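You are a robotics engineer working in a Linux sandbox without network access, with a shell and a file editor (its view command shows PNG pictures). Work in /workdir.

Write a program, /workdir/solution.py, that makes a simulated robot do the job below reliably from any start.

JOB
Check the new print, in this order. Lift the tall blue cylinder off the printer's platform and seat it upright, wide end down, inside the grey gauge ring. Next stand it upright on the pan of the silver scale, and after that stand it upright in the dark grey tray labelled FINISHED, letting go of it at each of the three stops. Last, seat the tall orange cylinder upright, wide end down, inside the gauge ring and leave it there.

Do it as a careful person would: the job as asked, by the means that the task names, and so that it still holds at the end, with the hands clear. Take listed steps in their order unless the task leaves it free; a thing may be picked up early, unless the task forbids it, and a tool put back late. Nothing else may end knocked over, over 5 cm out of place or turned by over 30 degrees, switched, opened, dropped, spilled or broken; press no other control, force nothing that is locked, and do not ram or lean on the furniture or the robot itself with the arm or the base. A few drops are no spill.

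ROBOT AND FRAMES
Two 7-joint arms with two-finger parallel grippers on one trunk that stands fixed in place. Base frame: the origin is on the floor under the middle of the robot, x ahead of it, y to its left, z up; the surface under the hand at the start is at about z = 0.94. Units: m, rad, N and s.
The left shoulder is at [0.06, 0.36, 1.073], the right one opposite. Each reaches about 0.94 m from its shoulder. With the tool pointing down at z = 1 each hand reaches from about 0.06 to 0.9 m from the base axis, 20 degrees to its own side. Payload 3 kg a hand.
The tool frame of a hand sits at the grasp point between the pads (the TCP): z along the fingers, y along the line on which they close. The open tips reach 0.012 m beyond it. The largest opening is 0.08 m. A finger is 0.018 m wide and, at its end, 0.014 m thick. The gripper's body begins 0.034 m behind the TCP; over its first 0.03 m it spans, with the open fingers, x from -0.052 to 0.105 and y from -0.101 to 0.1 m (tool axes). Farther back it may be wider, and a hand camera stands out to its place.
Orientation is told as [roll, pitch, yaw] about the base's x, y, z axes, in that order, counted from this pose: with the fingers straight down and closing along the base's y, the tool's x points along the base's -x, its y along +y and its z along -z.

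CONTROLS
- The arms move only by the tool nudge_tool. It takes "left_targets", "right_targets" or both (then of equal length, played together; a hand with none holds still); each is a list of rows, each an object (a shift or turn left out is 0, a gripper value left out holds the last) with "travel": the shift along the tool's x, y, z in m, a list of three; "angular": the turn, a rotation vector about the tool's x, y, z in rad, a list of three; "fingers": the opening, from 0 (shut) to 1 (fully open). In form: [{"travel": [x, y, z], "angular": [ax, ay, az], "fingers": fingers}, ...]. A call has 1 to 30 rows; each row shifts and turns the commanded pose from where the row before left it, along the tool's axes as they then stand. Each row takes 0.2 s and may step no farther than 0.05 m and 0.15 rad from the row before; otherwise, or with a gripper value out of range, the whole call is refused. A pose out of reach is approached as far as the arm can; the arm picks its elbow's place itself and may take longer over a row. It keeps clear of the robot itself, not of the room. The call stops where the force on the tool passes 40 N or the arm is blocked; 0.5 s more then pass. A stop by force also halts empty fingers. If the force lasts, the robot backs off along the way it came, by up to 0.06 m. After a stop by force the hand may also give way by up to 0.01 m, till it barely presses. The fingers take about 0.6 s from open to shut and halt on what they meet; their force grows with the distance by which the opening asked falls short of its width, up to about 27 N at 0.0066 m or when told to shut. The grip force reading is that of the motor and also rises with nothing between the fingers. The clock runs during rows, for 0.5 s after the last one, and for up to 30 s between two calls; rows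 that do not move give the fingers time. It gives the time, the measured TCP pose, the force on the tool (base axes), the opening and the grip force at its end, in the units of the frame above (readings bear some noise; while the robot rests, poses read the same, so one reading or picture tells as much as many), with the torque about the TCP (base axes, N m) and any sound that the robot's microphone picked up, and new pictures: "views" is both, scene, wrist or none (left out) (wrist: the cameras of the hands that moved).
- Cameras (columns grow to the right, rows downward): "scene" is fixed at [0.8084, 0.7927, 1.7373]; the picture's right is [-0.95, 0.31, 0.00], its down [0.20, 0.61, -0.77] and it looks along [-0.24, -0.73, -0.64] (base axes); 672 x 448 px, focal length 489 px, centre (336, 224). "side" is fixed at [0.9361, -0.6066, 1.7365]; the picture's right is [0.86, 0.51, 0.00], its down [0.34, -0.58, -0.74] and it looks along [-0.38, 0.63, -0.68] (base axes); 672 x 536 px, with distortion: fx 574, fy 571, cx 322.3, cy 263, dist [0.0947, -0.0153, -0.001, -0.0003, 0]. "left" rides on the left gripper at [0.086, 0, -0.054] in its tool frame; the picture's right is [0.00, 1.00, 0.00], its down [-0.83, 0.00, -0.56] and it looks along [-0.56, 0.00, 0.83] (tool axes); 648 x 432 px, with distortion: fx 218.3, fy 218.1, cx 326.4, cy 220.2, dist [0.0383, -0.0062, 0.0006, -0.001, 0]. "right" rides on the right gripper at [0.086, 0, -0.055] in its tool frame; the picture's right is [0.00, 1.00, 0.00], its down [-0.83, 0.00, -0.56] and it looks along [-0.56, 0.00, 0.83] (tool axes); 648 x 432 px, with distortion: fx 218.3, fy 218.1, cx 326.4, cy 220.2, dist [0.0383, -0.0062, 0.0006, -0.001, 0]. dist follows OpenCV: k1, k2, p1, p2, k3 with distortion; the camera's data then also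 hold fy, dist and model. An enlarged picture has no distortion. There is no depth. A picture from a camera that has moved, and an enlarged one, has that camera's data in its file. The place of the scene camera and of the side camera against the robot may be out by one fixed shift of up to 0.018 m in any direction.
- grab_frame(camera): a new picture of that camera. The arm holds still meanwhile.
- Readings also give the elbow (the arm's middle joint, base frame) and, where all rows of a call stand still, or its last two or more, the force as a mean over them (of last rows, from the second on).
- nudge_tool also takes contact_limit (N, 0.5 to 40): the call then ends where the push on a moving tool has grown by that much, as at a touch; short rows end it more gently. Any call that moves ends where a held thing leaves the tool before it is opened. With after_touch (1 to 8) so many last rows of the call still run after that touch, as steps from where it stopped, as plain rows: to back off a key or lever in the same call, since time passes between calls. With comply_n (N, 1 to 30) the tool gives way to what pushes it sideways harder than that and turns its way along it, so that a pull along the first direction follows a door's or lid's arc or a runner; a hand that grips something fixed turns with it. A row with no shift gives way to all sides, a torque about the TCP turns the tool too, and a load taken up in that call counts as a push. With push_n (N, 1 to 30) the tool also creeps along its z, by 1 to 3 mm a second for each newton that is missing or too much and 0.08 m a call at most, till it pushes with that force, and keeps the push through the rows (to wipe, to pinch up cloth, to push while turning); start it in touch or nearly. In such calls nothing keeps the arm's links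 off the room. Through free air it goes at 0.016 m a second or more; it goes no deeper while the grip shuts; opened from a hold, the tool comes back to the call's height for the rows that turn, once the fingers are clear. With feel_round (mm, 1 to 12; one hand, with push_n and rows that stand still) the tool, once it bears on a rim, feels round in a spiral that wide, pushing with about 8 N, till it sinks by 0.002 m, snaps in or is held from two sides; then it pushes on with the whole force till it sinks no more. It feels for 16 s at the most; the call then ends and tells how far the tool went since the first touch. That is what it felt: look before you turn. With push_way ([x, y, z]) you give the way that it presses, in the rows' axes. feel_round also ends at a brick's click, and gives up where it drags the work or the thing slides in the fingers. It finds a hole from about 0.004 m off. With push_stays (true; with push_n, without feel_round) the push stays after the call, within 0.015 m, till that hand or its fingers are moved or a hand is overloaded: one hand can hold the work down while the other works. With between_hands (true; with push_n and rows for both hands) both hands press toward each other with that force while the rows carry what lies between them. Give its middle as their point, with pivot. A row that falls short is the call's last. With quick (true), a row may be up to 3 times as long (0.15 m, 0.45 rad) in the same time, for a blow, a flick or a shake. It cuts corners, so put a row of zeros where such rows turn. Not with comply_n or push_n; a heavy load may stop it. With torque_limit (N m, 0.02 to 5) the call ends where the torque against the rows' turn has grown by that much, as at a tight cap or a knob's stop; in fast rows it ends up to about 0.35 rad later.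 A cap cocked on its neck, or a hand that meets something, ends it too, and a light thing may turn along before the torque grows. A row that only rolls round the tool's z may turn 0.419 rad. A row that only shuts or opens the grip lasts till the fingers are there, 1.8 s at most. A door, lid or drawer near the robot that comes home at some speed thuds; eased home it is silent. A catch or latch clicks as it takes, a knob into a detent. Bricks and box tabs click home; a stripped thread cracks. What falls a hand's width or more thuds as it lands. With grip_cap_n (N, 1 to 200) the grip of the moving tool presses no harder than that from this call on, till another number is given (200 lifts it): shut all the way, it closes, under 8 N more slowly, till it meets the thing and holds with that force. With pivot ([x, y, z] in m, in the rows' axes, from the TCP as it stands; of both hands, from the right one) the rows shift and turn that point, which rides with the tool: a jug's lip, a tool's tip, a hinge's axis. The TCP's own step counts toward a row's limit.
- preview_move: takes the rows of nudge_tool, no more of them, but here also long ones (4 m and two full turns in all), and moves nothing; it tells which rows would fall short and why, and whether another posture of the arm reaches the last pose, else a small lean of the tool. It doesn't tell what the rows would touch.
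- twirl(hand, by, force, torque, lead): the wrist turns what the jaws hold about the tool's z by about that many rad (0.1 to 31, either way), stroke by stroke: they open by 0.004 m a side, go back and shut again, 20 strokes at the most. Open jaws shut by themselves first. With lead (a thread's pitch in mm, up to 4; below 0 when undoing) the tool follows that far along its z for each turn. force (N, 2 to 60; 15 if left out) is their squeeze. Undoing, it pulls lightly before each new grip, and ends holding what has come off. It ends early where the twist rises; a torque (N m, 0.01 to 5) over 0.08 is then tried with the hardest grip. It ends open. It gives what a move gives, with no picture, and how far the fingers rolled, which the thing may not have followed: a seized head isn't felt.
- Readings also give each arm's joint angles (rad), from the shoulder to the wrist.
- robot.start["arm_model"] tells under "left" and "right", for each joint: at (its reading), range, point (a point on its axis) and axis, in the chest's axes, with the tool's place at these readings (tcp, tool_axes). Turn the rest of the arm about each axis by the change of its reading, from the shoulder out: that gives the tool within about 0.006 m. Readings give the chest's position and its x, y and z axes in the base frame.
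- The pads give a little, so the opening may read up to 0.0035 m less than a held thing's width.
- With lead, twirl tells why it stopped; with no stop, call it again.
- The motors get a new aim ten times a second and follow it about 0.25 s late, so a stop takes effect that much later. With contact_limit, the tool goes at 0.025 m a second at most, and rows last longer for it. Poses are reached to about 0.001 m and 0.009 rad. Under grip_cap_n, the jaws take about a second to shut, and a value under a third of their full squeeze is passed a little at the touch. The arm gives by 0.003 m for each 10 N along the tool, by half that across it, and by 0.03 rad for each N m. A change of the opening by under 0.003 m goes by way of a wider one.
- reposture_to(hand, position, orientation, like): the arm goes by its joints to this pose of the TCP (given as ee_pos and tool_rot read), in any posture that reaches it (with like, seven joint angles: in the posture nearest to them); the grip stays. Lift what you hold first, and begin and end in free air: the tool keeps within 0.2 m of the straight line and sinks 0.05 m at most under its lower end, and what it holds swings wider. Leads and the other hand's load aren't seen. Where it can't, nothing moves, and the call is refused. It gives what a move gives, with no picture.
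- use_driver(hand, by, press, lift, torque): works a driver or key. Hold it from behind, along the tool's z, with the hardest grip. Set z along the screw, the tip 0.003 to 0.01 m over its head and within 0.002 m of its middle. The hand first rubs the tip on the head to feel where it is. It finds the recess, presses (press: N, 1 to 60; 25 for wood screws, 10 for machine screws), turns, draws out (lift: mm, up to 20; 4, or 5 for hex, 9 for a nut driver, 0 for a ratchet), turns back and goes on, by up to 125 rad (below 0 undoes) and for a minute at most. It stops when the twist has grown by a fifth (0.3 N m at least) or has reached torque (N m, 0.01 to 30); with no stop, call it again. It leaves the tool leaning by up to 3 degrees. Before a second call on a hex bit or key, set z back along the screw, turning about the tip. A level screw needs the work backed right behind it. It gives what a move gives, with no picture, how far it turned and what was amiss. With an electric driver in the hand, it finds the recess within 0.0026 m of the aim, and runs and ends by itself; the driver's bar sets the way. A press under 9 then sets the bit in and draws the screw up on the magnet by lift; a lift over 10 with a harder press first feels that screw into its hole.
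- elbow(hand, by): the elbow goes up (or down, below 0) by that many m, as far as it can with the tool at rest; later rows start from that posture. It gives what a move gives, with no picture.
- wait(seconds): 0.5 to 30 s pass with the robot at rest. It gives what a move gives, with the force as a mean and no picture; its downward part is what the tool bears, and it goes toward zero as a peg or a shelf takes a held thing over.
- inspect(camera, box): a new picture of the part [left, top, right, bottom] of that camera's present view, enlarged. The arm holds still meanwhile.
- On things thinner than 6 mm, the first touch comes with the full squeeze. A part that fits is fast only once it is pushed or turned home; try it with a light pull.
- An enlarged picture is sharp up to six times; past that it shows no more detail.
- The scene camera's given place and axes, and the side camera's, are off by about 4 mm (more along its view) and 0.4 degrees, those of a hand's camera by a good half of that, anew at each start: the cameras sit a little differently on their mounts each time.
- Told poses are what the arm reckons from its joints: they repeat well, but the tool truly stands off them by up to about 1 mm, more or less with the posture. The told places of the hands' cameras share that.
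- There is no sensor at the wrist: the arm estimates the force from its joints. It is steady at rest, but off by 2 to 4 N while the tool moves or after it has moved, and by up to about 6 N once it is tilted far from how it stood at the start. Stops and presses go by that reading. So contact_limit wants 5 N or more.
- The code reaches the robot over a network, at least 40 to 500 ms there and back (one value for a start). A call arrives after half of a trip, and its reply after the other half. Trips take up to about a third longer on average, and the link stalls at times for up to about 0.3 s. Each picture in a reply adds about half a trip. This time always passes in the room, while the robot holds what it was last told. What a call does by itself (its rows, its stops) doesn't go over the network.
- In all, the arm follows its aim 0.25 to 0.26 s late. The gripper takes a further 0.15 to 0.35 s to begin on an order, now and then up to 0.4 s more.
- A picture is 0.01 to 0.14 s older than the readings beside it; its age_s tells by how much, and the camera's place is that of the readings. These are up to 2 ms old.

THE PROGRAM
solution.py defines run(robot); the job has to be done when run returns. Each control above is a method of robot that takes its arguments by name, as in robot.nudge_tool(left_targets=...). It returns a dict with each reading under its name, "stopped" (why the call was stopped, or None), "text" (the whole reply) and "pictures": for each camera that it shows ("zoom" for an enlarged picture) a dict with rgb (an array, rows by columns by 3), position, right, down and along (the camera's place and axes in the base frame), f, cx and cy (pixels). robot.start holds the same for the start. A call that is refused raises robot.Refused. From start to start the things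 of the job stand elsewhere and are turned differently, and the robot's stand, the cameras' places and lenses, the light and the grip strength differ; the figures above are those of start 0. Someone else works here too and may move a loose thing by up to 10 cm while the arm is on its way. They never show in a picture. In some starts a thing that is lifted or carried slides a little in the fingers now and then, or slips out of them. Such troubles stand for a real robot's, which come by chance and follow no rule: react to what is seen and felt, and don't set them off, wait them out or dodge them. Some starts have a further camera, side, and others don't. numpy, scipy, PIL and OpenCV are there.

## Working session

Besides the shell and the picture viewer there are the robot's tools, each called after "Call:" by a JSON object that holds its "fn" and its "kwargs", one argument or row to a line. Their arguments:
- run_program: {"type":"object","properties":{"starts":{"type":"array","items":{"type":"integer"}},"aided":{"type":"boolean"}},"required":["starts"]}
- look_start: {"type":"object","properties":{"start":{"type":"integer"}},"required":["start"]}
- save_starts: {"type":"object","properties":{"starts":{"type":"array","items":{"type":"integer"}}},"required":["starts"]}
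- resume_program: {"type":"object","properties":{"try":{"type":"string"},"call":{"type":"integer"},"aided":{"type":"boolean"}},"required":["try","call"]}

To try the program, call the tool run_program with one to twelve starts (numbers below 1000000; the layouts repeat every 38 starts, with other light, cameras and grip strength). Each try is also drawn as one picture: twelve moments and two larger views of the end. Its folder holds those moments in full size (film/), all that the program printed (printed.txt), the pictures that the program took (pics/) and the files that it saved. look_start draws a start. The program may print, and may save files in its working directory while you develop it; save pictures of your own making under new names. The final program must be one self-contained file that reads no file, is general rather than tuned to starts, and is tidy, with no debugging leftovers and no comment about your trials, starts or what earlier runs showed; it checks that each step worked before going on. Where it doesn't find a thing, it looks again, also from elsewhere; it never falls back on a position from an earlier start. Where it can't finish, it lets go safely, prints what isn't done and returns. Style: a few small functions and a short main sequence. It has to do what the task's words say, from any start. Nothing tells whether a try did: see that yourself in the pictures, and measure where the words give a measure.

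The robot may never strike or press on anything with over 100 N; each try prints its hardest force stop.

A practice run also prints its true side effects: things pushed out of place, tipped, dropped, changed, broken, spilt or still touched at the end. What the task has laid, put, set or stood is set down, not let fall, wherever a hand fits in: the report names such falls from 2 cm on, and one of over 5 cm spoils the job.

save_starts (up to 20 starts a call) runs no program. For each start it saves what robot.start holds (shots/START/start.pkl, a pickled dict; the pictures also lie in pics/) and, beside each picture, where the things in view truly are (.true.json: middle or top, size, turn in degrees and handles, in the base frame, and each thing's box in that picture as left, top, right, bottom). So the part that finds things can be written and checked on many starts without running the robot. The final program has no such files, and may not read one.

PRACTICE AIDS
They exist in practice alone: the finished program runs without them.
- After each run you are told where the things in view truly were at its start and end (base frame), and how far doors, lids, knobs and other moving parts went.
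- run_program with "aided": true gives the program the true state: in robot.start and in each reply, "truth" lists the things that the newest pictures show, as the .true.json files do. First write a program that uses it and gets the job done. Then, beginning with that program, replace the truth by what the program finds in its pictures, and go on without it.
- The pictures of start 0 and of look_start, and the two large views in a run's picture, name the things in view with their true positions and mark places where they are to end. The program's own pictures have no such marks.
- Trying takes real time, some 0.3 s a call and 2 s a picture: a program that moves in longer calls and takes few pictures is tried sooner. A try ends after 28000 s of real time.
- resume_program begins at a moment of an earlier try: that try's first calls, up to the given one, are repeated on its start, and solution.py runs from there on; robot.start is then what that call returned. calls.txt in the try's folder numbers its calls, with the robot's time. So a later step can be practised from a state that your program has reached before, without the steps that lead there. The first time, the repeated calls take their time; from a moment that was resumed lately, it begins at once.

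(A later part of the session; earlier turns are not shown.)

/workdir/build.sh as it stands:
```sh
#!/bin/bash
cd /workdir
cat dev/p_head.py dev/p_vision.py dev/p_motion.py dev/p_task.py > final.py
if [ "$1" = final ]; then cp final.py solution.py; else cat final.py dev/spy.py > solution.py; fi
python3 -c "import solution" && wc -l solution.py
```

```bash
cd /workdir && cat dev/p_task.py dev/spy.py
```

```text
# ---------------------------------------------------------------- the workplace

BODY = circles([(FOOT_R, 0), (FOOT_R, 0.012)] + [(STEM_R, h) for h in np.linspace(0.05, HEIGHT, 5)], 12)
OTHER = {"blue": "orange", "orange": "blue"}
LOOKOUTS = [(0.38, 0.2, 1.35, 0), (0.52, 0.2, 1.3, 20), (0.56, 0.3, 1.33, -15), (0.32, 0.05, 1.28, 0)]  # x, y, z, tilt
OVERHEAD = TABLE + 0.29  # at this height of the tool a held cylinder passes over a standing one


class Cell:
    """The robot's hands and cameras, and where things were last seen."""

    def __init__(self, robot):
        self.robot = robot
        self.hands = [Hand(robot, "right"), Hand(robot, "left")]
        self.gains = {camera: colour_gain(pic) for camera, pic in robot.start["pictures"].items()}
        self.seen = {}

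    def picture(self, camera):
        return balanced(self.robot.grab_frame(camera=camera)["pictures"][camera], self.gains[camera])

    def close_up(self, camera, pic, points):
        """An enlarged picture of the part of a view in which points lie."""
        pixels, size = project(pic, points), np.array(pic["rgb"].shape[1::-1])
        low, high = np.clip(pixels.min(0) - 10, 0, size - 40), np.clip(pixels.max(0) + 10, 40, size)
        box = np.r_[low, np.maximum(high, low + 40)].astype(int).tolist()
        return balanced(self.robot.inspect(camera=camera, box=box)["pictures"]["zoom"], self.gains[camera])

    def spot_cylinder(self, camera, pic, colour):
        for guess in find_cylinders(pic, colour)[:3]:
            zoom = self.close_up(camera, pic, apply(guess, BODY))
            pose = refit_cylinder(zoom, colour, guess, UPRIGHT if stands(guess) else LYING)
            if pose is not None and at_rest(pose, colour, 0.03):
                return pose
        return None

    def look(self, camera, *names):
        """Note where a camera sees things; gives the names of those that it doesn't see."""
        pic = self.picture(camera)
        poses = {name: self.spot_cylinder(camera, pic, name) if name in COLOURS
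                 else find_flat(pic, name, self.seen.get(name)) for name in names}
        self.seen.update({name: pose for name, pose in poses.items() if pose is not None})
        return [name for name in names if poses[name] is None]

    def viewpoints(self):
        """Cameras to look through: first as they stand, then with the free hands led elsewhere."""
        free = [hand for hand in self.hands if not hand.held]
        yield from (hand.name for hand in free)
        for x, y, z, tilt in LOOKOUTS:
            for hand in free:
                self.travel(hand, frame((x, y * hand.side, z), 0, 180 - tilt))
                yield hand.name
                self.travel(hand, hand.home)
        yield from (camera for camera in ("scene", "side") if camera in self.gains)

    def survey(self, *names):
        cameras = self.viewpoints()
        while names:
            camera = next(cameras, None)
            if camera is None:
                raise Setback(f"can't find: {', '.join(names)}")
            names = self.look(camera, *names)

    def measure_ring(self, hand):
        """The exact pose of the ring, which the hand's camera has just seen, or None."""
        points = apply(self.seen["ring"], circles([(RING_R + 0.005, 0)]))
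        zoom = self.close_up(hand.name, self.picture(hand.name), points)
        fits = (refit_ring(zoom, self.seen["ring"] @ up(shift)) for shift in (0, -0.002, 0.002))
        return next((pose for pose in fits if pose is not None), None)

    def measure_hold(self, hand):
        """See how the cylinder sits in the fingers now."""
        zoom = self.close_up(hand.name, self.picture(hand.name), apply(hand.load(), BODY * 1.2 - [0, 0, 0.02]))
        pose = refit_cylinder(zoom, hand.held, hand.load(), HELD)
        if pose is None:
            raise Setback(f"can't see how the {hand.held} cylinder is held")
        hand.hold = inv(pose) @ hand.pose()

    def clearance(self, tools, colours, hold=None):
        """How near the hand, and a cylinder in it, come to the named cylinders at these tool poses."""
        points = np.vstack([[0, 0, -9]] + [apply(self.seen[c], BODY) for c in colours if c in self.seen])
        gaps = [distance(HAND_BOXES, tool, points) for tool in tools]
        return min(gaps + [distance(CYLINDER_BOX, tool @ inv(hold), points) for tool in tools if hold is not None])

    def travel(self, hand, target):
        """Go straight to a pose, or over the top where a cylinder is in the way."""
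        ends = [hand.pose(), target]
        others, hold = ([OTHER[hand.held]], hand.hold) if hand.held else (COLOURS, None)
        needed = min(0.03, self.clearance(ends, others, hold) - 0.002)
        if self.clearance(between(ends, 0.02, 0.1), others, hold) < needed:
            hand.go(*(up(max(OVERHEAD - end[2, 3], 0)) @ end for end in ends))
        hand.go(target)

    def park(self, hands):
        for hand in hands:
            if apart(hand.pose(), hand.home) > 0.02:
                self.travel(hand, hand.home)


# ---------------------------------------------------------------- planning

GRIP_AT = 0.112  # over the foot; lower down, the cylinder's top would meet the gripper's body
CARRY = TABLE + 0.07  # the height of the foot on its way
TURNS = range(-90, 91, 10)

# Into the ring: the foot's far edge dips in and draws the ring round it, then the cylinder rights itself.
# Each row gives that edge's shift past the bore's wall, its depth under the rim, and the cylinder's lean.
SEATING = [(-0.006, -0.008, 12), (-0.006, 0.003, 12), (0.003, 0.003, 12), (0.005, 0.003, 0), (0.005, 0.025, 0)]


def place_of(goal, pose):
    """Where the foot is to stand on a thing with that pose."""
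    return apply(pose, [PAN_AT * (goal == "scale"), 0, FLOOR[goal] - RIM[goal]])


def pick_route(spot, grip):
    """Tool poses for taking a cylinder: two to look from, the grasp, and the way out."""
    grasp = spot @ grip
    lifted = up(max(0.02, CARRY - spot[2, 3])) @ spot
    way_out = [lifted, lifted @ frame((-0.2, 0, 0))] if on_platform(spot) else [lifted]
    return [grasp @ up(-0.14), grasp @ up(-0.06), grasp] + [pose @ grip for pose in way_out]


def place_route(goal, spot, hold, side):
    """Tool poses for setting a cylinder down: one to look from, one above the spot, and the way down."""
    above = up(CARRY - spot[2, 3]) @ spot
    back = 0.002 * (180 - lean(hold)) + (0.02 if goal == "ring" else 0.06)
    way = [spot @ up(0.012), spot @ up(-0.012)]
    if goal == "ring":
        rim = spot @ up(RIM[goal] - FLOOR[goal])
        way = [rim @ frame((FOOT_R + past, 0, -depth), 0, tip) @ frame((-FOOT_R, 0, 0))
               for past, depth, tip in SEATING]
    return [pose @ hold for pose in (above @ frame((-back, 0.12 * side, 0)), above, *way)]


def strain(cell, hand, route, colour, hold):
    """A price for coming close to the other cylinder or to the end of the arm's reach."""
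    stretch = max(np.linalg.norm(apply(tool, [0, 0, -0.21]) - hand.shoulder) for tool in route)
    return 60 * max(0.045 - cell.clearance(route, [OTHER[colour]], hold), 0) + 25 * max(stretch - 0.73, 0)


def best_pick(cell, hand, colour, grip):
    """The price and the yaw of the best direction from which to take a cylinder."""
    foot = cell.seen[colour][:3, 3]
    radial = bearing(foot - hand.shoulder)
    return min((strain(cell, hand, pick_route(frame(foot, radial + turn), grip), colour, grip) + abs(turn) / 100,
                radial + turn) for turn in ([0] if on_platform(cell.seen[colour]) else TURNS))


def ways_to_place(cell, hand, colour, goal, hold):
    """The price, the yaw and the side to look from for each way to set a cylinder down, the best first."""
    foot = place_of(goal, cell.seen[goal])
    radial = bearing(foot - hand.shoulder)
    return sorted((strain(cell, hand, place_route(goal, frame(foot, radial + turn), hold, side), colour, hold)
                   + abs(turn) / 100 + 0.05 * (side == hand.side), radial + turn, side)
                  for turn in TURNS for side in (1, -1))


def plan(cell, colour, goal):
    """The hand, its grip and its yaw with which to take a cylinder so that it can reach the goal."""
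    start, options = cell.seen[colour], []
    for hand in cell.hands:
        for tilt in (45, 50, 55, 60) if on_platform(start) else (0, 10, 20, 30, 40, 50):
            grip = frame((0, 0, GRIP_AT), 0, 180 - tilt)
            taking, yaw = best_pick(cell, hand, colour, grip)
            putting, end_yaw, side = ways_to_place(cell, hand, colour, goal, grip)[0]
            route = (pick_route(frame(start[:3, 3], yaw), grip)
                     + place_route(goal, frame(place_of(goal, cell.seen[goal]), end_yaw), grip, side))
            options.append((taking + putting + tilt / 100 + max(tilt - 45, 0) / 10, hand, grip, yaw, route))
    for price, hand, grip, yaw, route in sorted(options, key=lambda option: option[0]):
        if price < 6 and hand.reaches(route):
            return hand, grip, yaw
    raise Setback(f"no hand can bring the {colour} cylinder to the {goal}")


# ---------------------------------------------------------------- the steps

def pick(cell, hand, colour, grip, yaw):
    """Take a standing cylinder by its stem, looking twice on the way in, and lift it clear."""
    def route():
        return pick_route(frame(cell.seen[colour][:3, 3], yaw), grip)

    for stage, allowed in enumerate((0.04, 0.012)):
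        expected = cell.seen[colour]
        cell.travel(hand, route()[stage])
        if cell.look(hand.name, colour) or apart(cell.seen[colour], expected) > allowed:
            raise Setback(f"the {colour} cylinder isn't where it was")
    _, near, grasp, *way_out = route()
    if hand.feel(near, grasp, step=0.005):
        raise Setback(f"the fingers met something on the way to the {colour} cylinder")
    hand.nudge([{"fingers": 0.0}])
    if not hand.has_stem():
        raise Setback(f"the fingers missed the {colour} cylinder")
    hand.held, hand.hold = colour, grip
    hand.go(way_out[0], step=0.008)
    hand.go(way_out[-1])


def set_down(cell, hand, goal, attempt):
    """One try at bringing the held cylinder down on the goal; tells whether it rests there."""
    ways = ways_to_place(cell, hand, hand.held, goal, hand.hold)
    ways = [way for way in ways if way[0] < ways[0][0] + 0.4]
    _, yaw, side = ways[attempt % len(ways)]
    expected = cell.seen[goal]
    cell.travel(hand, place_route(goal, frame(place_of(goal, expected), yaw), hand.hold, side)[0])
    if cell.look(hand.name, goal):
        cell.survey(goal)
        cell.park(other for other in cell.hands if other is not hand)
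    if apart(cell.seen[goal], expected) > 0.04:
        return False
    pose = cell.measure_ring(hand) if goal == "ring" else cell.seen[goal]
    if pose is None:
        return False
    spot = frame(place_of(goal, pose), yaw)
    cell.travel(hand, place_route(goal, spot, hand.hold, side)[1])
    cell.measure_hold(hand)
    _, above, entry, *way = place_route(goal, spot, hand.hold, side)
    hand.go(entry, step=0.012)
    touched = hand.feel(*way)
    if touched and abs(hand.load()[2, 3] - spot[2, 3]) < 0.006:
        return True
    hand.go(above, step=0.008)
    return False


def let_go(cell, hand):
    cell.seen[hand.held] = hand.load()
    hand.open()
    hand.go(hand.pose() @ up(-0.14), step=0.02)


def in_place(cell, colour, goal):
    """Whether the cylinder was last seen standing where the goal wants it."""
    offset = cell.seen[colour][:3, 3] - place_of(goal, cell.seen[goal])
    return stands(cell.seen[colour]) and np.linalg.norm(offset[:2]) < (0.014 if goal == "ring" else 0.03)


def transfer(cell, colour, goal):
    """Take a cylinder to a goal, let go of it there and see that it stands."""
    cell.survey(colour, goal, OTHER[colour])
    hand, grip, yaw = plan(cell, colour, goal)
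    cell.park(other for other in cell.hands if other is not hand)
    pick(cell, hand, colour, grip, yaw)
    if not any(set_down(cell, hand, goal, attempt) for attempt in range(6)):
        raise Setback(f"the {colour} cylinder won't go down on the {goal}")
    let_go(cell, hand)
    cell.survey(*cell.look(hand.name, colour, goal))
    if not in_place(cell, colour, goal):
        raise Setback(f"the {colour} cylinder doesn't stand on the {goal}")
    cell.park(cell.hands)


def recover(cell):
    for hand in cell.hands:
        if not hand.held:
            hand.open()
            if hand.pose()[2, 3] < OVERHEAD:
                hand.go(hand.pose() @ up(-0.05))
    cell.park(cell.hands)


def accomplish(cell, colour, goal):
    for _ in range(4):
        try:
            transfer(cell, colour, goal)
            return True
        except Setback as setback:
            print(f"Trying again: {setback}.")
            if any(hand.held for hand in cell.hands):
                return False
            recover(cell)
    return False


def run(robot):
    cell = Cell(robot)
    steps = [("blue", "ring"), ("blue", "scale"), ("blue", "tray"), ("orange", "ring")]
    while steps and accomplish(cell, *steps[0]):
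        steps.pop(0)
    for colour, goal in steps:
        print(f"Not done: {colour} cylinder to the {goal}.")


# ======== DEV ONLY ========
import time as _t, pickle as _pk, traceback as _tb
np.set_printoptions(precision=1, suppress=True, linewidth=200)
_L = []; _V = []; _S = dict(n=0, t=0., truth={}, pic=None)
def _log(*a): _L.append(f"[{_S['n']} {_S['t']:.0f}s] " + " ".join(str(x) for x in a))
def _f(v, k=1e3): return "(" + ",".join(f"{x*k:.1f}" for x in v) + ")"
def _note(r):
    if 'time_s' in r: _S['t'] = r['time_s']
    if r.get('pictures') and 'truth' in r:
        if 'zoom' not in r['pictures']: _S['truth'] = {}
        for t in r['truth']:
            if t['name'] == 'cylinder': _S['truth'].setdefault('cyl', []).append(t)
            elif 'top' in t: _S['truth'][{'gauge ring': 'ring', 'bench scale pan': 'scale', 'finished tray': 'tray'}.get(t['name'], t['name'])] = t
def _err(name, pose):
    T = _S['truth']
    if name in COLOURS:
        c = apply(pose, [0, 0, .069])
        if 'cyl' not in T: return ''
        t = min(T['cyl'], key=lambda t: np.linalg.norm(c - t['centre']))
        return f"err{_f(c - t['centre'])} " + (f"truetilt {t['tilt']}" if t['tilt'] else '')
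    return f"err{_f(place_of(name, pose) - T[name]['top'])}" if name in T else ''
class _Spy:
    def __init__(s, robot): s._r = robot; s.start = robot.start; s.Refused = robot.Refused
    def __getattr__(s, k):
        f = getattr(s._r, k)
        def g(**a):
            _S['n'] += 1
            r = f(**a); _note(r)
            if k in ('grab_frame', 'inspect'): _S['pic'] = next(iter(r['pictures'].values()))
            if k == 'preview_move' and 'every row is in reach' not in r['text']: _log('  preview', r['text'][:160].replace('\n', ' '))
            if k in ('nudge_tool', 'reposture_to'):
                h = a.get('hand') or ('left' if 'left_targets' in a else 'right')
                snd = {x: y for x, y in r.items() if 'sound' in x}
                if r['stopped'] or 'contact_limit' in a or snd: _log('  move', h, _f(r[h + '_ee_pos']), 'F', _f(r[h + '_wrist_force'], 1), 'w', r[h + '_gripper_width'], (r['stopped'] or '').replace('stopped in row','STOP').replace('the force on the tool changed by as much as was asked','touch')[:90], snd or '')
            return r
        return g
def _wrap(owner, name, after):
    f = getattr(owner, name) if owner else globals()[name]
    def g(*a, **k):
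        t = _t.process_time(); r = f(*a, **k); after(r, _t.process_time() - t, *a); return r
    setattr(owner, name, g) if owner else globals().__setitem__(name, g)
def _keep(**k): _V.append(dict(k, truth=dict(_S['truth']), call=_S['n']))
def _a_look(r, dt, c, cam, *names):
    _log('look', cam, ' '.join(f"{n}:" + ('NONE' if n in r else _f(c.seen[n][:3, 3]) + (f' lean{lean(c.seen[n]):.0f} ' if n in COLOURS and lean(c.seen[n]) > 1 else ' ') + _err(n, c.seen[n])) for n in names), f'{dt:.1f}s')
_wrap(Cell, 'look', _a_look)
_wrap(Cell, 'measure_ring', lambda r, dt, c, h: _log('ring', None if r is None else _f(r[:3, 3]) + _err('ring', r)))
_wrap(Cell, 'measure_hold', lambda r, dt, c, h: _log('hold', 'tcp in cyl', _f(h.hold[:3, 3]), f'tilt {180 - lean(h.hold):.1f} lean {lean(h.load()):.1f}', _err(h.held, h.load())))
_wrap(None, 'plan', lambda r, dt, c, col, goal: _log('PLAN', col, goal, r[0].name, f'tilt {180 - lean(r[1]):.0f} yaw {r[2]:.0f} {dt:.1f}s'))
_wrap(None, 'set_down', lambda r, dt, c, h, goal, *a: _log('set_down', r, 'foot', _f(h.load()[:3, 3]), f'yaw {bearing(h.load()[:, 0]):.0f} clear {c.clearance([h.pose()], [OTHER[h.held]], h.hold):.3f}'))
_wrap(None, 'refit_cylinder', lambda r, dt, pic, col, guess, *a: _keep(pic=pic, kind='cyl', colour=col, guess=guess, args=a, out=r))
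_wrap(None, 'refit_ring', lambda r, dt, pic, guess: _keep(pic=pic, kind='ring', guess=guess, out=r))
_print = print
def print(*a): _log('PRINT', *a); _print(*a)
_run = run
def run(robot):
    try: _run(_Spy(robot))
    except Exception: _log(_tb.format_exc()); _print(_tb.format_exc()[-600:])
    finally:
        _log('END'); open('log.txt', 'w').write('\n'.join(_L) + '\n'); _pk.dump(_V, open('fits.pkl', 'wb'))
```

```bash
cd /workdir && ./build.sh
```

```text
805 solution.py
```

Call:
{"fn": "run_program", "kwargs": {
  "starts": [0,1,2,4,5,6],
  "aided": true
}}

```text
start 0: the program ran to its end; ended at 176 s after 113 calls; force stops 0; side effects: none; picture: runs/014_start0/film.png
truly, at the start (base frame, m): cylinder middle [0.96, -0.217, 1.113], turned 90.0 degrees; gauge ring top [0.63, -0.03, 0.946], turned 90.0 degrees; bench scale pan top [0.512, -0.2, 0.958], turned 90.0 degrees; finished tray top [0.615, 0.298, 0.944], turned -113.0 degrees; cylinder middle [0.424, 0.256, 1.009], turned 110.0 degrees; finished tray middle [0.615, 0.298, 0.957], turned -113.0 degrees; bench scale middle [0.53, -0.2, 0.949], turned 90.0 degrees; bench scale tare button middle [0.616, -0.145, 0.959], slid to -0.0 (shut 0.0, open 0.002)
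truly, at the end (base frame, m): cylinder middle [0.613, 0.298, 1.013], turned 145.0 degrees; gauge ring top [0.641, -0.026, 0.946], turned 90.0 degrees; bench scale pan top [0.512, -0.2, 0.958], turned 90.0 degrees; finished tray top [0.615, 0.298, 0.944], turned -113.0 degrees; cylinder middle [0.641, -0.026, 1.015], turned 81.0 degrees
truly, parts that move: bench scale tare button slides from 0 (shut) to 2 (open) mm: -0 at the start, -0 to -0 on the way, -0 at the end; print head slides from -5 (shut) to 125 (open) mm: -0 at the start, -0 to -0 on the way, -0 at the end; filament feed lever turns from 0 (shut) to 60 (open) degrees: -0 at the start, -0 to -0 on the way, -0 at the end; print platform slides from 0 (shut) to 160 (open) mm: 0 at the start, 0 to 0 on the way, 0 at the end; upright cable chain slides from -2 (shut) to 168 (open) mm: 0 at the start, 0 to 0 on the way, 0 at the end; printer gantry slides from 0 (shut) to 168 (open) mm: 0 at the start, 0 to 0.1 on the way, 0.1 at the end; printer stop key slides from 0 (shut) to 3 (open) mm: -0 at the start, -0 to -0 on the way, -0 at the end; printer heat key slides from 0 (shut) to 3 (open) mm: -0 at the start, -0 to -0 on the way, -0 at the end

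start 1: the program ran to its end; ended at 172 s after 114 calls; force stops 0; side effects: none; picture: runs/014_start1/film.png
truly, at the start (base frame, m): cylinder middle [0.86, -0.217, 1.113], turned 90.0 degrees; gauge ring top [0.53, -0.03, 0.946], turned 90.0 degrees; bench scale pan top [0.412, -0.2, 0.958], turned 90.0 degrees; finished tray top [0.51, 0.107, 0.944], turned -180.0 degrees; cylinder middle [0.362, 0.288, 1.009], turned -69.0 degrees; finished tray middle [0.51, 0.107, 0.957], turned -180.0 degrees; bench scale middle [0.43, -0.2, 0.949], turned 90.0 degrees; bench scale tare button middle [0.516, -0.145, 0.959], slid to -0.0 (shut 0.0, open 0.002); filament feed lever middle [0.935, -0.196, 1.361], turned to -0.0 degrees (shut 0.0, open 60.0); gauge ring middle [0.53, -0.03, 0.952], turned 90.0 degrees; end of the filament strand middle [0.935, -0.163, 1.38], turned 90.0 degrees
truly, at the end (base frame, m): cylinder middle [0.509, 0.104, 1.013], turned 126.0 degrees; gauge ring top [0.539, -0.021, 0.946], turned 90.0 degrees; bench scale pan top [0.412, -0.2, 0.958], turned 90.0 degrees; finished tray top [0.51, 0.107, 0.944], turned -180.0 degrees; cylinder middle [0.54, -0.021, 1.015], turned -80.0 degrees; cone middle [0.533, 0.635, 0.971], turned 136.0 degrees
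truly, parts that move: bench scale tare button slides from 0 (shut) to 2 (open) mm: -0 at the start, -0 to -0 on the way, -0 at the end; filament feed lever turns from 0 (shut) to 60 (open) degrees: -0 at the start, -0 to -0 on the way, -0 at the end; print head slides from -5 (shut) to 125 (open) mm: -0 at the start, -0 to -0 on the way, -0 at the end; upright cable chain slides from -2 (shut) to 168 (open) mm: 0 at the start, 0 to 0 on the way, 0 at the end; print platform slides from 0 (shut) to 160 (open) mm: 0 at the start, 0 to 0 on the way, 0 at the end; printer gantry slides from 0 (shut) to 168 (open) mm: 0 at the start, 0 to 0.1 on the way, 0.1 at the end; printer stop key slides from 0 (shut) to 3 (open) mm: -0 at the start, -0 to -0 on the way, -0 at the end; printer heat key slides from 0 (shut) to 3 (open) mm: -0 at the start, -0 to -0 on the way, -0 at the end

start 2: the program ran to its end; ended at 188 s after 116 calls; force stops 0; side effects: none; picture: runs/014_start2/film.png
truly, at the start (base frame, m): cylinder middle [0.91, -0.167, 1.113], turned 90.0 degrees; gauge ring top [0.58, 0.02, 0.946], turned 90.0 degrees; bench scale pan top [0.462, -0.15, 0.958], turned 90.0 degrees; finished tray top [0.609, 0.179, 0.944], turned 164.0 degrees; cylinder middle [0.281, 0.198, 1.009], turned 115.0 degrees; bench scale middle [0.48, -0.15, 0.949], turned 90.0 degrees; bench scale tare button middle [0.566, -0.095, 0.959], slid to -0.0 (shut 0.0, open 0.002); finished tray middle [0.609, 0.179, 0.957], turned 164.0 degrees
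truly, at the end (base frame, m): cylinder middle [0.604, 0.178, 1.013], turned 129.0 degrees; gauge ring top [0.59, 0.023, 0.946], turned 91.0 degrees; bench scale pan top [0.462, -0.15, 0.958], turned 90.0 degrees; finished tray top [0.609, 0.179, 0.944], turned 164.0 degrees; cylinder middle [0.589, 0.023, 1.015], turned 137.0 degrees
truly, parts that move: bench scale tare button slides from 0 (shut) to 2 (open) mm: -0 at the start, -0 to -0 on the way, -0 at the end; print head slides from -5 (shut) to 125 (open) mm: -0 at the start, -0 to -0 on the way, -0 at the end; filament feed lever turns from 0 (shut) to 60 (open) degrees: -0 at the start, -0 to -0 on the way, -0 at the end; print platform slides from 0 (shut) to 160 (open) mm: 0 at the start, 0 to 0 on the way, 0 at the end; upright cable chain slides from -2 (shut) to 168 (open) mm: 0 at the start, 0 to 0 on the way, 0 at the end; printer gantry slides from 0 (shut) to 168 (open) mm: 0 at the start, 0 to 0.1 on the way, 0.1 at the end; printer stop key slides from 0 (shut) to 3 (open) mm: -0 at the start, -0 to -0 on the way, -0 at the end; printer heat key slides from 0 (shut) to 3 (open) mm: -0 at the start, -0 to -0 on the way, -0 at the end

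start 4: the program ran to its end; ended at 215 s after 127 calls; force stops 0; side effects: none; picture: runs/014_start4/film.png
truly, at the start (base frame, m): cylinder middle [0.91, -0.217, 1.113], turned 90.0 degrees; gauge ring top [0.58, -0.03, 0.946], turned 90.0 degrees; bench scale pan top [0.462, -0.2, 0.958], turned 90.0 degrees; finished tray top [0.627, 0.142, 0.944], turned -163.0 degrees; cylinder middle [0.277, 0.117, 1.009], turned -105.0 degrees; glue stick cap middle [0.84, 0.285, 1.022], turned -100.0 degrees; cube with shifted layers middle [0.731, 0.277, 0.952], turned 136.0 degrees; finished tray middle [0.627, 0.142, 0.957], turned -163.0 degrees; glue stick middle [0.84, 0.285, 0.982], turned -100.0 degrees; bench scale middle [0.48, -0.2, 0.949], turned 90.0 degrees; sponge middle [0.85, 0.4, 0.956]; bench scale tare button middle [0.566, -0.145, 0.959], slid to -0.0 (shut 0.0, open 0.002); printer print key middle [0.931, 0.014, 1.112], slid to -0.0 (shut 0.0, open 0.003); bristle brush middle [0.91, 0.16, 0.957], turned -170.0 degrees
truly, at the end (base frame, m): cylinder middle [0.627, 0.146, 1.013], turned 136.0 degrees; gauge ring top [0.589, -0.023, 0.946], turned 91.0 degrees; bench scale pan top [0.462, -0.2, 0.958], turned 90.0 degrees; finished tray top [0.627, 0.142, 0.944], turned -163.0 degrees; cylinder middle [0.589, -0.023, 1.015], turned -128.0 degrees
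truly, parts that move: bench scale tare button slides from 0 (shut) to 2 (open) mm: -0 at the start, -0 to -0 on the way, -0 at the end; printer print key slides from 0 (shut) to 3 (open) mm: -0 at the start, -0 to -0 on the way, -0 at the end; filament feed lever turns from 0 (shut) to 60 (open) degrees: -0 at the start, -0 to -0 on the way, -0 at the end; print head slides from -5 (shut) to 125 (open) mm: -0 at the start, -0 to -0 on the way, -0 at the end; upright cable chain slides from -2 (shut) to 168 (open) mm: 0 at the start, 0 to 0.1 on the way, 0.1 at the end; print platform slides from 0 (shut) to 160 (open) mm: 0 at the start, 0 to 0 on the way, -0 at the end; printer gantry slides from 0 (shut) to 168 (open) mm: 0 at the start, 0 to 0.2 on the way, 0.2 at the end; printer stop key slides from 0 (shut) to 3 (open) mm: -0 at the start, -0 to -0 on the way, -0 at the end
Trying again: the blue cylinder isn't where it was.

start 5: the program ran to its end; ended at 215 s after 145 calls; force stops 0; side effects: none; picture: runs/014_start5/film.png
truly, at the start (base frame, m): cylinder middle [0.86, -0.167, 1.113], turned 90.0 degrees; gauge ring top [0.53, 0.02, 0.946], turned 90.0 degrees; bench scale pan top [0.412, -0.15, 0.958], turned 90.0 degrees; finished tray top [0.55, 0.192, 0.944], turned -14.0 degrees; cylinder middle [0.27, 0.036, 1.009], turned -179.0 degrees; print head middle [0.954, -0.123, 1.289], slid to -0.0 (shut -0.005, open 0.125); print platform middle [0.86, -0.167, 1.036], slid to 0.0 (shut 0.0, open 0.16); bench scale tare button middle [0.516, -0.095, 0.959], slid to -0.0 (shut 0.0, open 0.002); finished tray middle [0.55, 0.192, 0.957], turned -14.0 degrees; bench scale middle [0.43, -0.15, 0.949], turned 90.0 degrees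; gauge ring middle [0.53, 0.02, 0.952], turned 90.0 degrees
truly, at the end (base frame, m): cylinder middle [0.543, 0.193, 1.013], turned 128.0 degrees; gauge ring top [0.542, 0.035, 0.946], turned 90.0 degrees; bench scale pan top [0.412, -0.15, 0.958], turned 90.0 degrees; finished tray top [0.55, 0.192, 0.944], turned -14.0 degrees; cylinder middle [0.542, 0.035, 1.015], turned 138.0 degrees
truly, parts that move: print head slides from -5 (shut) to 125 (open) mm: -0 at the start, -0 to -0 on the way, -0 at the end; print platform slides from 0 (shut) to 160 (open) mm: 0 at the start, 0 to 0 on the way, 0 at the end; bench scale tare button slides from 0 (shut) to 2 (open) mm: -0 at the start, -0 to -0 on the way, -0 at the end; upright cable chain slides from -2 (shut) to 168 (open) mm: 0 at the start, 0 to 0.1 on the way, 0.1 at the end; printer gantry slides from 0 (shut) to 168 (open) mm: 0 at the start, 0 to 0.3 on the way, 0.3 at the end; printer stop key slides from 0 (shut) to 3 (open) mm: -0 at the start, -0 to -0 on the way, -0 at the end; printer heat key slides from 0 (shut) to 3 (open) mm: -0 at the start, -0 to -0 on the way, -0 at the end; printer park key slides from 0 (shut) to 3 (open) mm: -0 at the start, -0 to -0 on the way, -0 at the end
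Trying again: the blue cylinder slipped out of the fingers.

start 6: the program ran to its end; ended at 226 s after 148 calls; force stops 0; side effects: none; picture: runs/014_start6/film.png
truly, at the start (base frame, m): cylinder middle [0.91, -0.217, 1.113], turned 90.0 degrees; gauge ring top [0.58, -0.03, 0.946], turned 90.0 degrees; bench scale pan top [0.462, -0.2, 0.958], turned 90.0 degrees; finished tray top [0.5, 0.147, 0.944], turned 99.0 degrees; cylinder middle [0.294, 0.025, 1.009], turned 156.0 degrees; bench scale middle [0.48, -0.2, 0.949], turned 90.0 degrees; finished tray middle [0.5, 0.147, 0.957], turned 99.0 degrees; bench scale tare button middle [0.566, -0.145, 0.959], slid to -0.0 (shut 0.0, open 0.002); gauge ring middle [0.58, -0.03, 0.952], turned 90.0 degrees; print platform middle [0.91, -0.217, 1.036], slid to 0.0 (shut 0.0, open 0.16); filament feed lever middle [0.985, -0.196, 1.361], turned to -0.0 degrees (shut 0.0, open 60.0)
truly, at the end (base frame, m): cylinder middle [0.501, 0.146, 1.013], turned 129.0 degrees; gauge ring top [0.588, -0.023, 0.946], turned 89.0 degrees; bench scale pan top [0.462, -0.2, 0.958], turned 90.0 degrees; finished tray top [0.5, 0.147, 0.944], turned 99.0 degrees; cylinder middle [0.589, -0.023, 1.015], turned 130.0 degrees
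truly, parts that move: bench scale tare button slides from 0 (shut) to 2 (open) mm: -0 at the start, -0 to -0 on the way, -0 at the end; print platform slides from 0 (shut) to 160 (open) mm: 0 at the start, 0 to 0 on the way, 0 at the end; filament feed lever turns from 0 (shut) to 60 (open) degrees: -0 at the start, -0 to -0 on the way, -0 at the end; print head slides from -5 (shut) to 125 (open) mm: -0 at the start, -0 to -0 on the way, -0 at the end; upright cable chain slides from -2 (shut) to 168 (open) mm: 0 at the start, 0 to 0 on the way, 0 at the end; printer gantry slides from 0 (shut) to 168 (open) mm: 0 at the start, 0 to 0.1 on the way, 0.1 at the end; printer stop key slides from 0 (shut) to 3 (open) mm: -0 at the start, -0 to -0 on the way, -0 at the end; printer heat key slides from 0 (shut) to 3 (open) mm: -0 at the start, -0 to -0 on the way, -0 at the end
```

```bash
cd /workdir && cat runs/014_start5/log.txt | cut -c1-260; echo; cat runs/014_start6/log.txt | cut -c1-260
```

```text
[3 0s] look right blue:(858.3,-166.5,1045.6) err(-1.6,0.2,1.6)  ring:(527.5,20.0,964.0) err(-2.5,0.0,0.0) orange:NONE 3.2s
[4 0s] look left orange:NONE 0.4s
[7 6s] look right orange:(267.9,38.2,941.3) err(-2.2,2.0,1.3)  1.6s
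[8 6s] PLAN blue ring right tilt 45 yaw 14 0.3s
[12 14s] look right blue:(857.6,-167.5,1042.2) err(-2.3,-0.8,-1.8)  1.3s
[15 17s] look right blue:(857.5,-168.0,1042.5) err(-2.3,-1.2,-1.5)  1.1s
[16 21s]   move right (857.5,-168.6,1154.8) F (-0.3,0.6,1.3) w 0.08  
[19 26s] PRINT Trying again: the blue cylinder slipped out of the fingers.
[24 32s] look right blue:(808.3,-180.0,1047.1) err(-2.6,-1.2,3.1)  ring:(525.0,20.0,964.0) err(-5.0,0.0,0.0) orange:NONE 1.4s
[26 32s] look left orange:(271.9,36.8,936.7) err(1.8,0.9,-3.3)  1.3s
[27 32s] PLAN blue ring right tilt 45 yaw 14 0.4s
[30 38s] look right blue:(808.8,-179.3,1042.4) err(-2.2,-0.6,-1.6)  0.9s
[33 41s] look right blue:(808.9,-179.5,1042.6) err(-1.9,-0.8,-1.4)  1.6s
[34 46s]   move right (808.6,-179.5,1154.9) F (-0.3,-0.4,0.1) w 0.0796  
[39 52s] look right ring:(525.0,15.0,964.0) err(-5.0,-5.0,0.0) 0.2s
[41 52s] ring (527.7,19.8,961.3)err(-2.3,-0.2,-2.7)
[44 54s] hold tcp in cyl (0.7,1.2,112.9) tilt 45.0 lean 0.3 err(-2.4,-3.4,-2.2) 
[46 63s]   move right (531.7,24.3,1056.7) F (-0.7,-0.2,0.4) w 0.032 STOP 28 (right hand): touch; the commanded pose now lies on the row's line, as far along a 
[46 63s] set_down True foot (531.6,23.1,943.8) yaw 39 clear 0.058
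[50 66s] look right blue:(530.9,23.4,944.2) err(-2.9,-2.8,-1.8)  ring:(530.0,20.0,964.0) err(-4.0,-6.0,0.0) 1.3s
[53 71s] look right blue:(532.3,27.6,949.1) err(-1.6,1.5,3.1)  scale:(430.0,-150.0,958.0) err(0.0,-0.0,0.0) orange:NONE 3.7s
[55 71s] look left orange:(271.9,37.0,936.8) err(1.8,1.0,-3.2)  1.2s
[56 71s] PLAN blue scale right tilt 0 yaw 39 0.3s
[59 80s] look right blue:(532.4,23.9,946.6) err(-2.1,-2.4,0.6)  1.1s
[62 83s] look right blue:(532.6,23.8,946.8) err(-1.7,-2.4,0.8)  1.6s
[63 88s]   move right (532.5,23.6,1059.2) F (-0.5,0.2,1.4) w 0.08  
[68 95s] look right scale:(425.0,-152.5,958.0) err(-5.0,-2.5,0.0) 2.0s
[71 99s] hold tcp in cyl (0.8,-0.0,112.6) tilt 0.1 lean 0.2 err(-2.1,-2.5,0.3) 
[73 103s]   move right (407.8,-151.1,1071.6) F (0.0,0.8,2.0) w 0.032 STOP 7 (right hand): touch; the commanded pose now lies on the row's line, as far along as 
[73 103s] set_down True foot (407.4,-151.7,959.0) yaw 31 clear 0.118
[77 107s] look right blue:(406.6,-152.3,958.9) err(-2.3,-2.5,0.9)  scale:(427.5,-157.5,958.0) err(-2.5,-7.5,0.0) 3.6s
[80 113s] look right blue:(407.4,-148.6,959.0) err(-1.6,1.4,1.0)  tray:(550.0,190.0,975.0) err(0.0,-2.0,0.0) orange:NONE 4.1s
[82 113s] look left orange:(271.9,36.9,936.7) err(1.8,0.9,-3.3)  1.4s
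[83 113s] PLAN blue tray left tilt 0 yaw -56 0.4s
[86 125s] look left blue:(413.0,-151.9,957.9) err(3.8,-1.9,-0.1)  1.2s
[89 128s] look left blue:(413.0,-151.9,957.9) err(3.8,-2.0,-0.1)  1.2s
[90 132s]   move left (413.3,-151.6,1070.0) F (0.3,0.9,1.9) w 0.08  
[95 140s] look left tray:(547.5,195.0,975.0) err(-2.5,3.0,0.0) 2.0s
[98 143s] hold tcp in cyl (1.4,-2.8,111.6) tilt 0.5 lean 0.5 err(3.0,0.8,-0.7) 
[100 148s]   move left (548.3,191.3,1056.2) F (0.8,0.5,0.2) w 0.032 STOP 8 (left hand): touch; the commanded pose now lies on the row's line, as far along as  
[100 148s] set_down True foot (547.9,194.8,944.6) yaw -19 clear 0.157
[104 152s] look left blue:(546.6,194.3,943.9) err(3.6,1.2,-0.1)  tray:(552.5,190.0,975.0) err(2.5,-2.0,0.0) 3.5s
[108 158s] look right orange:NONE ring:(532.5,27.5,964.0) err(-1.5,1.5,0.0) blue:(543.0,199.3,945.6) err(0.0,6.3,1.6)  3.3s
[110 158s] look left orange:(272.4,37.7,937.2) err(2.4,1.7,-2.8)  1.4s
[111 158s] PLAN orange ring right tilt 0 yaw 62 0.7s
[114 168s] look right orange:(267.4,32.2,940.5) err(-2.3,-3.9,0.5)  1.4s
[117 171s] look right orange:(267.9,32.4,940.9) err(-1.9,-3.8,0.9)  1.2s
[118 176s]   move right (267.8,33.8,1052.6) F (0.5,0.8,0.1) w 0.0796  
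[123 182s] look right ring:(532.5,22.5,964.0) err(-1.5,-3.5,0.0) 0.2s
[125 182s] ring (532.2,21.6,963.4)err(-1.8,-4.4,-0.6)
[128 184s] hold tcp in cyl (1.7,0.7,111.8) tilt 0.3 lean 0.3 err(-1.9,-3.8,1.2) 
[130 190s]   move right (542.4,39.3,1074.0) F (-0.4,-0.3,0.1) w 0.032 STOP 15 (right hand): touch; the commanded pose now lies on the row's line, as far along a 
[131 192s] set_down False foot (532.0,22.0,1010.1) yaw 60 clear 0.117
[133 194s] look right ring:(535.0,30.0,964.0) err(-4.0,-2.0,0.0) 0.2s
[135 194s] ring (535.8,31.4,964.6)err(-3.2,-0.6,0.6)
[138 196s] hold tcp in cyl (0.5,1.4,113.6) tilt 0.4 lean 1.1 err(-3.1,-1.6,-1.0) 
[140 205s]   move right (540.5,34.7,1059.3) F (0.6,-0.6,1.8) w 0.032 STOP 28 (right hand): touch; the commanded pose now lies on the row's line, as far along a 
[140 205s] set_down True foot (540.2,33.5,945.7) yaw 19 clear 0.040
[144 209s] look right orange:(541.3,33.6,945.4) err(-1.4,-1.5,-0.6)  ring:(540.0,32.5,964.0) err(-2.0,-2.5,0.0) 1.9s
[145 214s] END

[3 0s] look right blue:(914.3,-214.2,1041.7) err(4.3,2.6,-2.3)  ring:(580.0,-30.0,964.0) err(0.0,-0.0,0.0) orange:NONE 2.7s
[4 0s] look left orange:NONE 0.3s
[7 6s] look right orange:(295.7,25.8,939.5) err(2.0,0.7,-0.5)  1.5s
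[8 6s] PLAN blue ring right tilt 45 yaw 10 0.4s
[12 13s] look right blue:(914.0,-216.5,1044.3) err(4.0,0.6,0.3)  1.1s
[15 16s] look right blue:(914.0,-216.7,1044.8) err(4.1,0.5,0.8)  1.1s
[16 21s]   move right (914.3,-216.8,1157.3) F (-1.3,-1.4,0.0) w 0.0799  
[21 27s] look right ring:(582.5,-30.0,964.0) err(2.5,-0.0,0.0) 0.2s
[23 27s] ring (583.5,-26.7,962.7)err(3.5,3.3,-1.3)
[26 30s] hold tcp in cyl (0.9,1.9,113.0) tilt 45.3 lean 0.5 err(3.3,0.8,1.1) truetilt 1
[28 38s]   move right (587.1,-23.3,1059.4) F (0.2,0.1,0.8) w 0.032 STOP 28 (right hand): touch; the commanded pose now lies on the row's line, as far along a 
[28 38s] set_down True foot (587.2,-25.2,946.4) yaw 33 clear 0.081
[32 42s] look right blue:(588.3,-23.3,946.3) err(4.3,1.8,0.3)  ring:(585.0,-25.0,964.0) err(1.0,-0.0,0.0) 1.5s
[35 48s] look right blue:(585.3,-20.0,943.6) err(1.6,4.8,-2.4)  scale:(482.5,-200.0,958.0) err(2.5,0.0,0.0) orange:NONE 3.6s
[37 48s] look left orange:(293.2,22.0,934.1) err(-0.8,-2.9,-5.9)  1.2s
[38 48s] PLAN blue scale right tilt 0 yaw 33 0.3s
[41 58s] look right blue:(588.8,-23.1,944.1) err(4.2,1.8,-2.0)  1.2s
[44 61s] look right blue:(588.4,-23.3,945.1) err(4.1,1.6,-0.9)  1.1s
[45 66s]   move right (588.3,-24.0,1056.8) F (1.3,-1.6,-0.6) w 0.0799  
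[50 72s] look right scale:(480.0,-197.5,958.0) err(-0.0,2.5,0.0) 1.9s
[53 76s] hold tcp in cyl (-0.5,1.4,111.9) tilt 0.9 lean 0.9 err(4.3,0.9,-0.6) truetilt 1
[55 80s]   move right (461.5,-195.7,1068.6) F (0.4,-0.5,1.0) w 0.032 STOP 8 (right hand): touch; the commanded pose now lies on the row's line, as far along as 
[55 80s] set_down True foot (462.7,-196.8,956.7) yaw 22 clear 0.150
[59 84s] look right blue:(459.8,-197.1,956.7) err(4.0,0.9,-1.3)  scale:(482.5,-202.5,958.0) err(2.5,-2.5,0.0) 3.5s
[63 90s] look right blue:(457.4,-195.8,956.4) err(1.7,2.2,-1.6)  tray:(497.5,140.0,975.0) err(-2.5,-7.0,0.0) orange:(293.4,26.9,939.3) err(-0.3,1.9,-0.7)  4.7s
[64 90s] PLAN blue tray right tilt 0 yaw 22 0.5s
[67 98s] look right blue:(459.9,-196.9,957.2) err(4.1,1.0,-0.8)  1.2s
[70 101s] look right blue:(460.1,-196.9,957.1) err(4.3,1.0,-0.9)  1.4s
[71 106s]   move right (460.3,-197.5,1068.9) F (0.1,0.4,0.0) w 0.0799  
[76 113s] look right tray:(505.0,147.5,975.0) err(5.0,0.5,0.0) 2.0s
[79 117s] hold tcp in cyl (0.7,1.8,111.2) tilt 0.1 lean 0.1 err(3.4,1.5,-1.6) 
[81 122s]   move right (503.8,149.6,1054.5) F (0.9,-2.4,0.3) w 0.032 STOP 8 (right hand): touch; the commanded pose now lies on the row's line, as far along as 
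[81 122s] set_down True foot (504.5,148.0,943.3) yaw 49 clear 0.110
[84 125s] look right blue:NONE tray:(502.5,145.0,975.0) err(2.5,-2.0,0.0) 2.3s
[85 125s] look right blue:NONE 0.4s
[86 125s] look left blue:NONE 0.1s
[88 132s] look right blue:NONE 0.1s
[91 137s] look left blue:NONE 0.1s
[94 142s] look right blue:NONE 0.3s
[97 148s] look left blue:NONE 0.2s
[101 153s] look right blue:(501.9,147.4,944.1) err(1.2,1.3,0.1)  1.1s
[105 156s] look right orange:(293.8,27.5,938.8) err(0.1,2.4,-1.2)  ring:(582.5,-27.5,964.0) err(-1.5,-2.5,0.0) blue:NONE 2.4s
[108 156s] look left blue:NONE 2.2s
[110 164s] look right blue:NONE 0.2s
[113 169s] look left blue:NONE 0.1s
[116 175s] look right blue:NONE 0.3s
[119 180s] look left blue:NONE 0.2s
[123 186s] look right blue:(501.5,147.4,944.0) err(0.8,1.4,0.0)  0.9s
[124 186s] PLAN orange ring right tilt 0 yaw 59 0.7s
[127 191s] look right orange:(296.4,27.3,939.1) err(2.6,2.4,-0.9)  1.3s
[130 195s] look right orange:(296.5,27.5,939.1) err(2.8,2.5,-0.9)  0.9s
[131 199s]   move right (297.0,28.2,1051.9) F (0.0,1.1,-1.8) w 0.0796  
[136 207s] look right ring:(585.0,-25.0,964.0) err(1.0,-0.0,0.0) 0.2s
[138 207s] ring (586.3,-23.1,961.4)err(2.3,1.9,-2.6)
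[141 209s] hold tcp in cyl (0.2,1.3,112.1) tilt 0.1 lean 0.1 err(3.5,1.1,-0.6) 
[143 217s]   move right (591.1,-20.0,1057.4) F (0.1,-0.4,0.7) w 0.032 STOP 26 (right hand): touch; the commanded pose now lies on the row's line, as far along a 
[143 217s] set_down True foot (592.4,-21.6,945.3) yaw 32 clear 0.072
[147 221s] look right orange:(594.0,-20.9,943.7) err(4.4,2.1,-2.3)  ring:(590.0,-22.5,964.0) err(2.0,0.5,0.0) 1.6s
[148 226s] END
```

```bash
cd /workdir && sed -n 14,24p runs/014_start5/calls.txt | cut -c1-250; ls runs/014_start6/pics | sed -n 1,200p | tr '\n' ' ' | cut -c1-2500; cat mont.py; cat showfit.py; cat refit.py; cat L.py
```

```text
14 17.0 s grab_frame
15 17.3 s inspect
16 21.4 s nudge_tool
17 23.0 s nudge_tool
18 24.2 s nudge_tool
19 26.0 s nudge_tool
20 27.6 s nudge_tool
21 28.7 s nudge_tool
22 31.5 s nudge_tool
23 31.6 s grab_frame
24 31.8 s inspect
000_left.json 000_left.png 000_right.json 000_right.png 000_scene.json 000_scene.png 000_side.json 000_side.png 001_right.json 001_right.png 002_zoom.json 002_zoom.png 003_zoom.json 003_zoom.png 004_left.json 004_left.png 007_right.json 007_right.png 008_zoom.json 008_zoom.png 013_right.json 013_right.png 014_zoom.json 014_zoom.png 016_right.json 016_right.png 017_zoom.json 017_zoom.png 025_right.json 025_right.png 026_right.json 026_right.png 027_zoom.json 027_zoom.png 029_right.json 029_right.png 030_zoom.json 030_zoom.png 036_right.json 036_right.png 037_zoom.json 037_zoom.png 040_right.json 040_right.png 041_zoom.json 041_zoom.png 042_left.json 042_left.png 043_zoom.json 043_zoom.png 047_right.json 047_right.png 048_zoom.json 048_zoom.png 051_right.json 051_right.png 052_zoom.json 052_zoom.png 060_right.json 060_right.png 062_right.json 062_right.png 063_zoom.json 063_zoom.png 070_right.json 070_right.png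 071_zoom.json 071_zoom.png 074_right.json 074_right.png 075_zoom.json 075_zoom.png 076_zoom.json 076_zoom.png 080_right.json 080_right.png 081_zoom.json 081_zoom.png 084_right.json 084_right.png 085_zoom.json 085_zoom.png 092_right.json 092_right.png 095_right.json 095_right.png 096_zoom.json 096_zoom.png 102_right.json 102_right.png 103_right.json 103_right.png 104_left.json 104_left.png 107_right.json 107_right.png 110_left.json 110_left.png 114_right.json 114_right.png 118_left.json 118_left.png 121_right.json 121_right.png 122_zoom.json 122_zoom.png 125_right.json 125_right.png 126_zoom.json 126_zoom.png 127_zoom.json 127_zoom.png 128_left.json 128_left.png 129_zoom.json 129_zoom.png 130_zoom.json 130_zoom.png 132_right.json 132_right.png 136_left.json 136_left.png 139_right.json 139_right.png 143_left.json 143_left.png 146_right.json 146_right.png 147_zoom.json 147_zoom.png 151_right.json 151_right.png 152_zoom.json 152_zoom.png 154_right.json 154_right.png 155_zoom.json 155_zoom.png 162_right.json 162_right.png 163_right.json 163_right.png 164_zoom.json 164_zoom.png 166_right.json 166_right.png 167_zoom.json 167_zoom.png 173_right.json 173_right.png 174_zoom.json 174_zoom.png 
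import sys,cv2,numpy as np,os
def mont(files,out,cols=3,w=660):
    ims=[]
    for f in files:
        im=cv2.imread(f) if os.path.exists(f) else np.zeros((448,672,3),np.uint8)
        im=cv2.resize(im,(w,int(im.shape[0]*w/im.shape[1])),interpolation=cv2.INTER_AREA)
        cv2.putText(im,f[-40:],(4,14),0,0.45,(0,255,255),1)
        ims.append(im)
    h=max(i.shape[0] for i in ims)
    ims=[np.pad(i,((0,h-i.shape[0]),(0,0),(0,0))) for i in ims]
    while len(ims)%cols: ims.append(np.zeros_like(ims[0]))
    cv2.imwrite(out,np.vstack([np.hstack(ims[i:i+cols]) for i in range(0,len(ims),cols)]))
if __name__=='__main__':
    mont(sys.argv[4:],sys.argv[1],int(sys.argv[2]),int(sys.argv[3]))
from L import *
import mont
def show(items,out='mine/m1.png',cols=3,w=560):
    fs=[]
    for k,(v,p) in enumerate(items):
        pic=v['pic']; im=pic['rgb'][...,::-1].copy()
        if v['kind']=='cyl':
            for b in blobs(pic,v['colour'])[:3]: cv2.polylines(im,[b],True,(0,0,255))
            if p is not None: draw(pic,p,im=im)
        elif p is not None: cv2.polylines(im,[(hull(pic,apply(p,circles([(BORE_R,0)],90)))*8).astype(np.int32)],True,(0,255,0),1,cv2.LINE_AA,3)
        fs.append(f'/tmp/c{v["call"]}_{k}.png'); cv2.imwrite(fs[-1],im)
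    mont.mont(fs,out,cols,w)
if __name__=='__main__':
    items=[]
    for a in sys.argv[1:]:
        run,calls=a.split(':'); V=pickle.load(open(f'runs/{run}/fits.pkl','rb'))
        items+=[(v,v['out']) for c in calls.split(',') for v in V if v['call']==int(c)]
    show(items)
from L import *
from showfit import show
np.set_printoptions(precision=1,suppress=True)
src=open('final.py').read(); src=src[src.index('def refit_cylinder'):src.index('# ---------------------------------------------------------------- finding ring')]
src=src.replace("    support, pose = max((polish(pic, start, give) for start in starts), key=lambda fit: fit[0])","    P=[polish(pic, start, give) for start in starts]; support,pose=max(P,key=lambda f:f[0]); INFO[:]=[[round(p[0]*100) for p in P],round(overlap(pic,blob,pose),2)]"); INFO=[]; exec(src)
def err(v,p):
    if p is None: return None
    if 'cyl' not in v['truth']: return p[:3,3]*1e3,lean(p),'?'
    c=apply(p,[0,0,.069]); t=min(v['truth']['cyl'],key=lambda t:np.linalg.norm(c-t['centre'])); return (c-t['centre'])*1e3,lean(p),t['tilt']
items=[]; quiet='-q' in sys.argv
for run in sys.argv[1:]:
    if run=='-q': continue
    run,_,calls=run.partition(':')
    for v in pickle.load(open(f'runs/{run}/fits.pkl','rb')):
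        if v['kind']!='cyl' or (calls and str(v['call']) not in calls.split(',')): continue
        a=v['args'][0]; give=UPRIGHT if a<.03 else HELD if a in(.3,2.) else LYING; INFO[:]=[]; t=time.time()
        p=refit_cylinder(v['pic'],v['colour'],v['guess'],give); items.append((v,p)); e=err(v,p)
        odd=e is None or np.linalg.norm(e[0])>8 or (e[2]!='?' and abs(e[1]-e[2])>1.2) or max(INFO[0])<62
        if odd or not quiet: print(run,v['call'],v['colour'][0],{UPRIGHT:'U',HELD:'H',LYING:'L'}[give],None if e is None else f'{e[0]} {e[1]:.1f}/{e[2]}',*INFO,'%.1fs'%(time.time()-t),flush=True)
print(len(items),'fits')
if len(items)<=12: show(items)
import json,pickle,glob,os,sys,time
exec(open('/workdir/final.py').read())
np.set_printoptions(precision=2,suppress=True,linewidth=170)
def load(f):
    d=json.load(open(f[:-4]+'.json')); d={k:(np.array(v) if isinstance(v,list) else v) for k,v in d.items()}
    d['rgb']=np.ascontiguousarray(cv2.imread(f)[...,::-1]); return d
def draw(pic,pose,col=(0,255,0),im=None):
    im=pic['rgb'][...,::-1].copy() if im is None else im
    for p in PARTS: cv2.polylines(im,[(np.clip(hull(pic,apply(pose,p)),-3000,3000)*8).astype(np.int32)],True,col,1,cv2.LINE_AA,3)
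    return im
```

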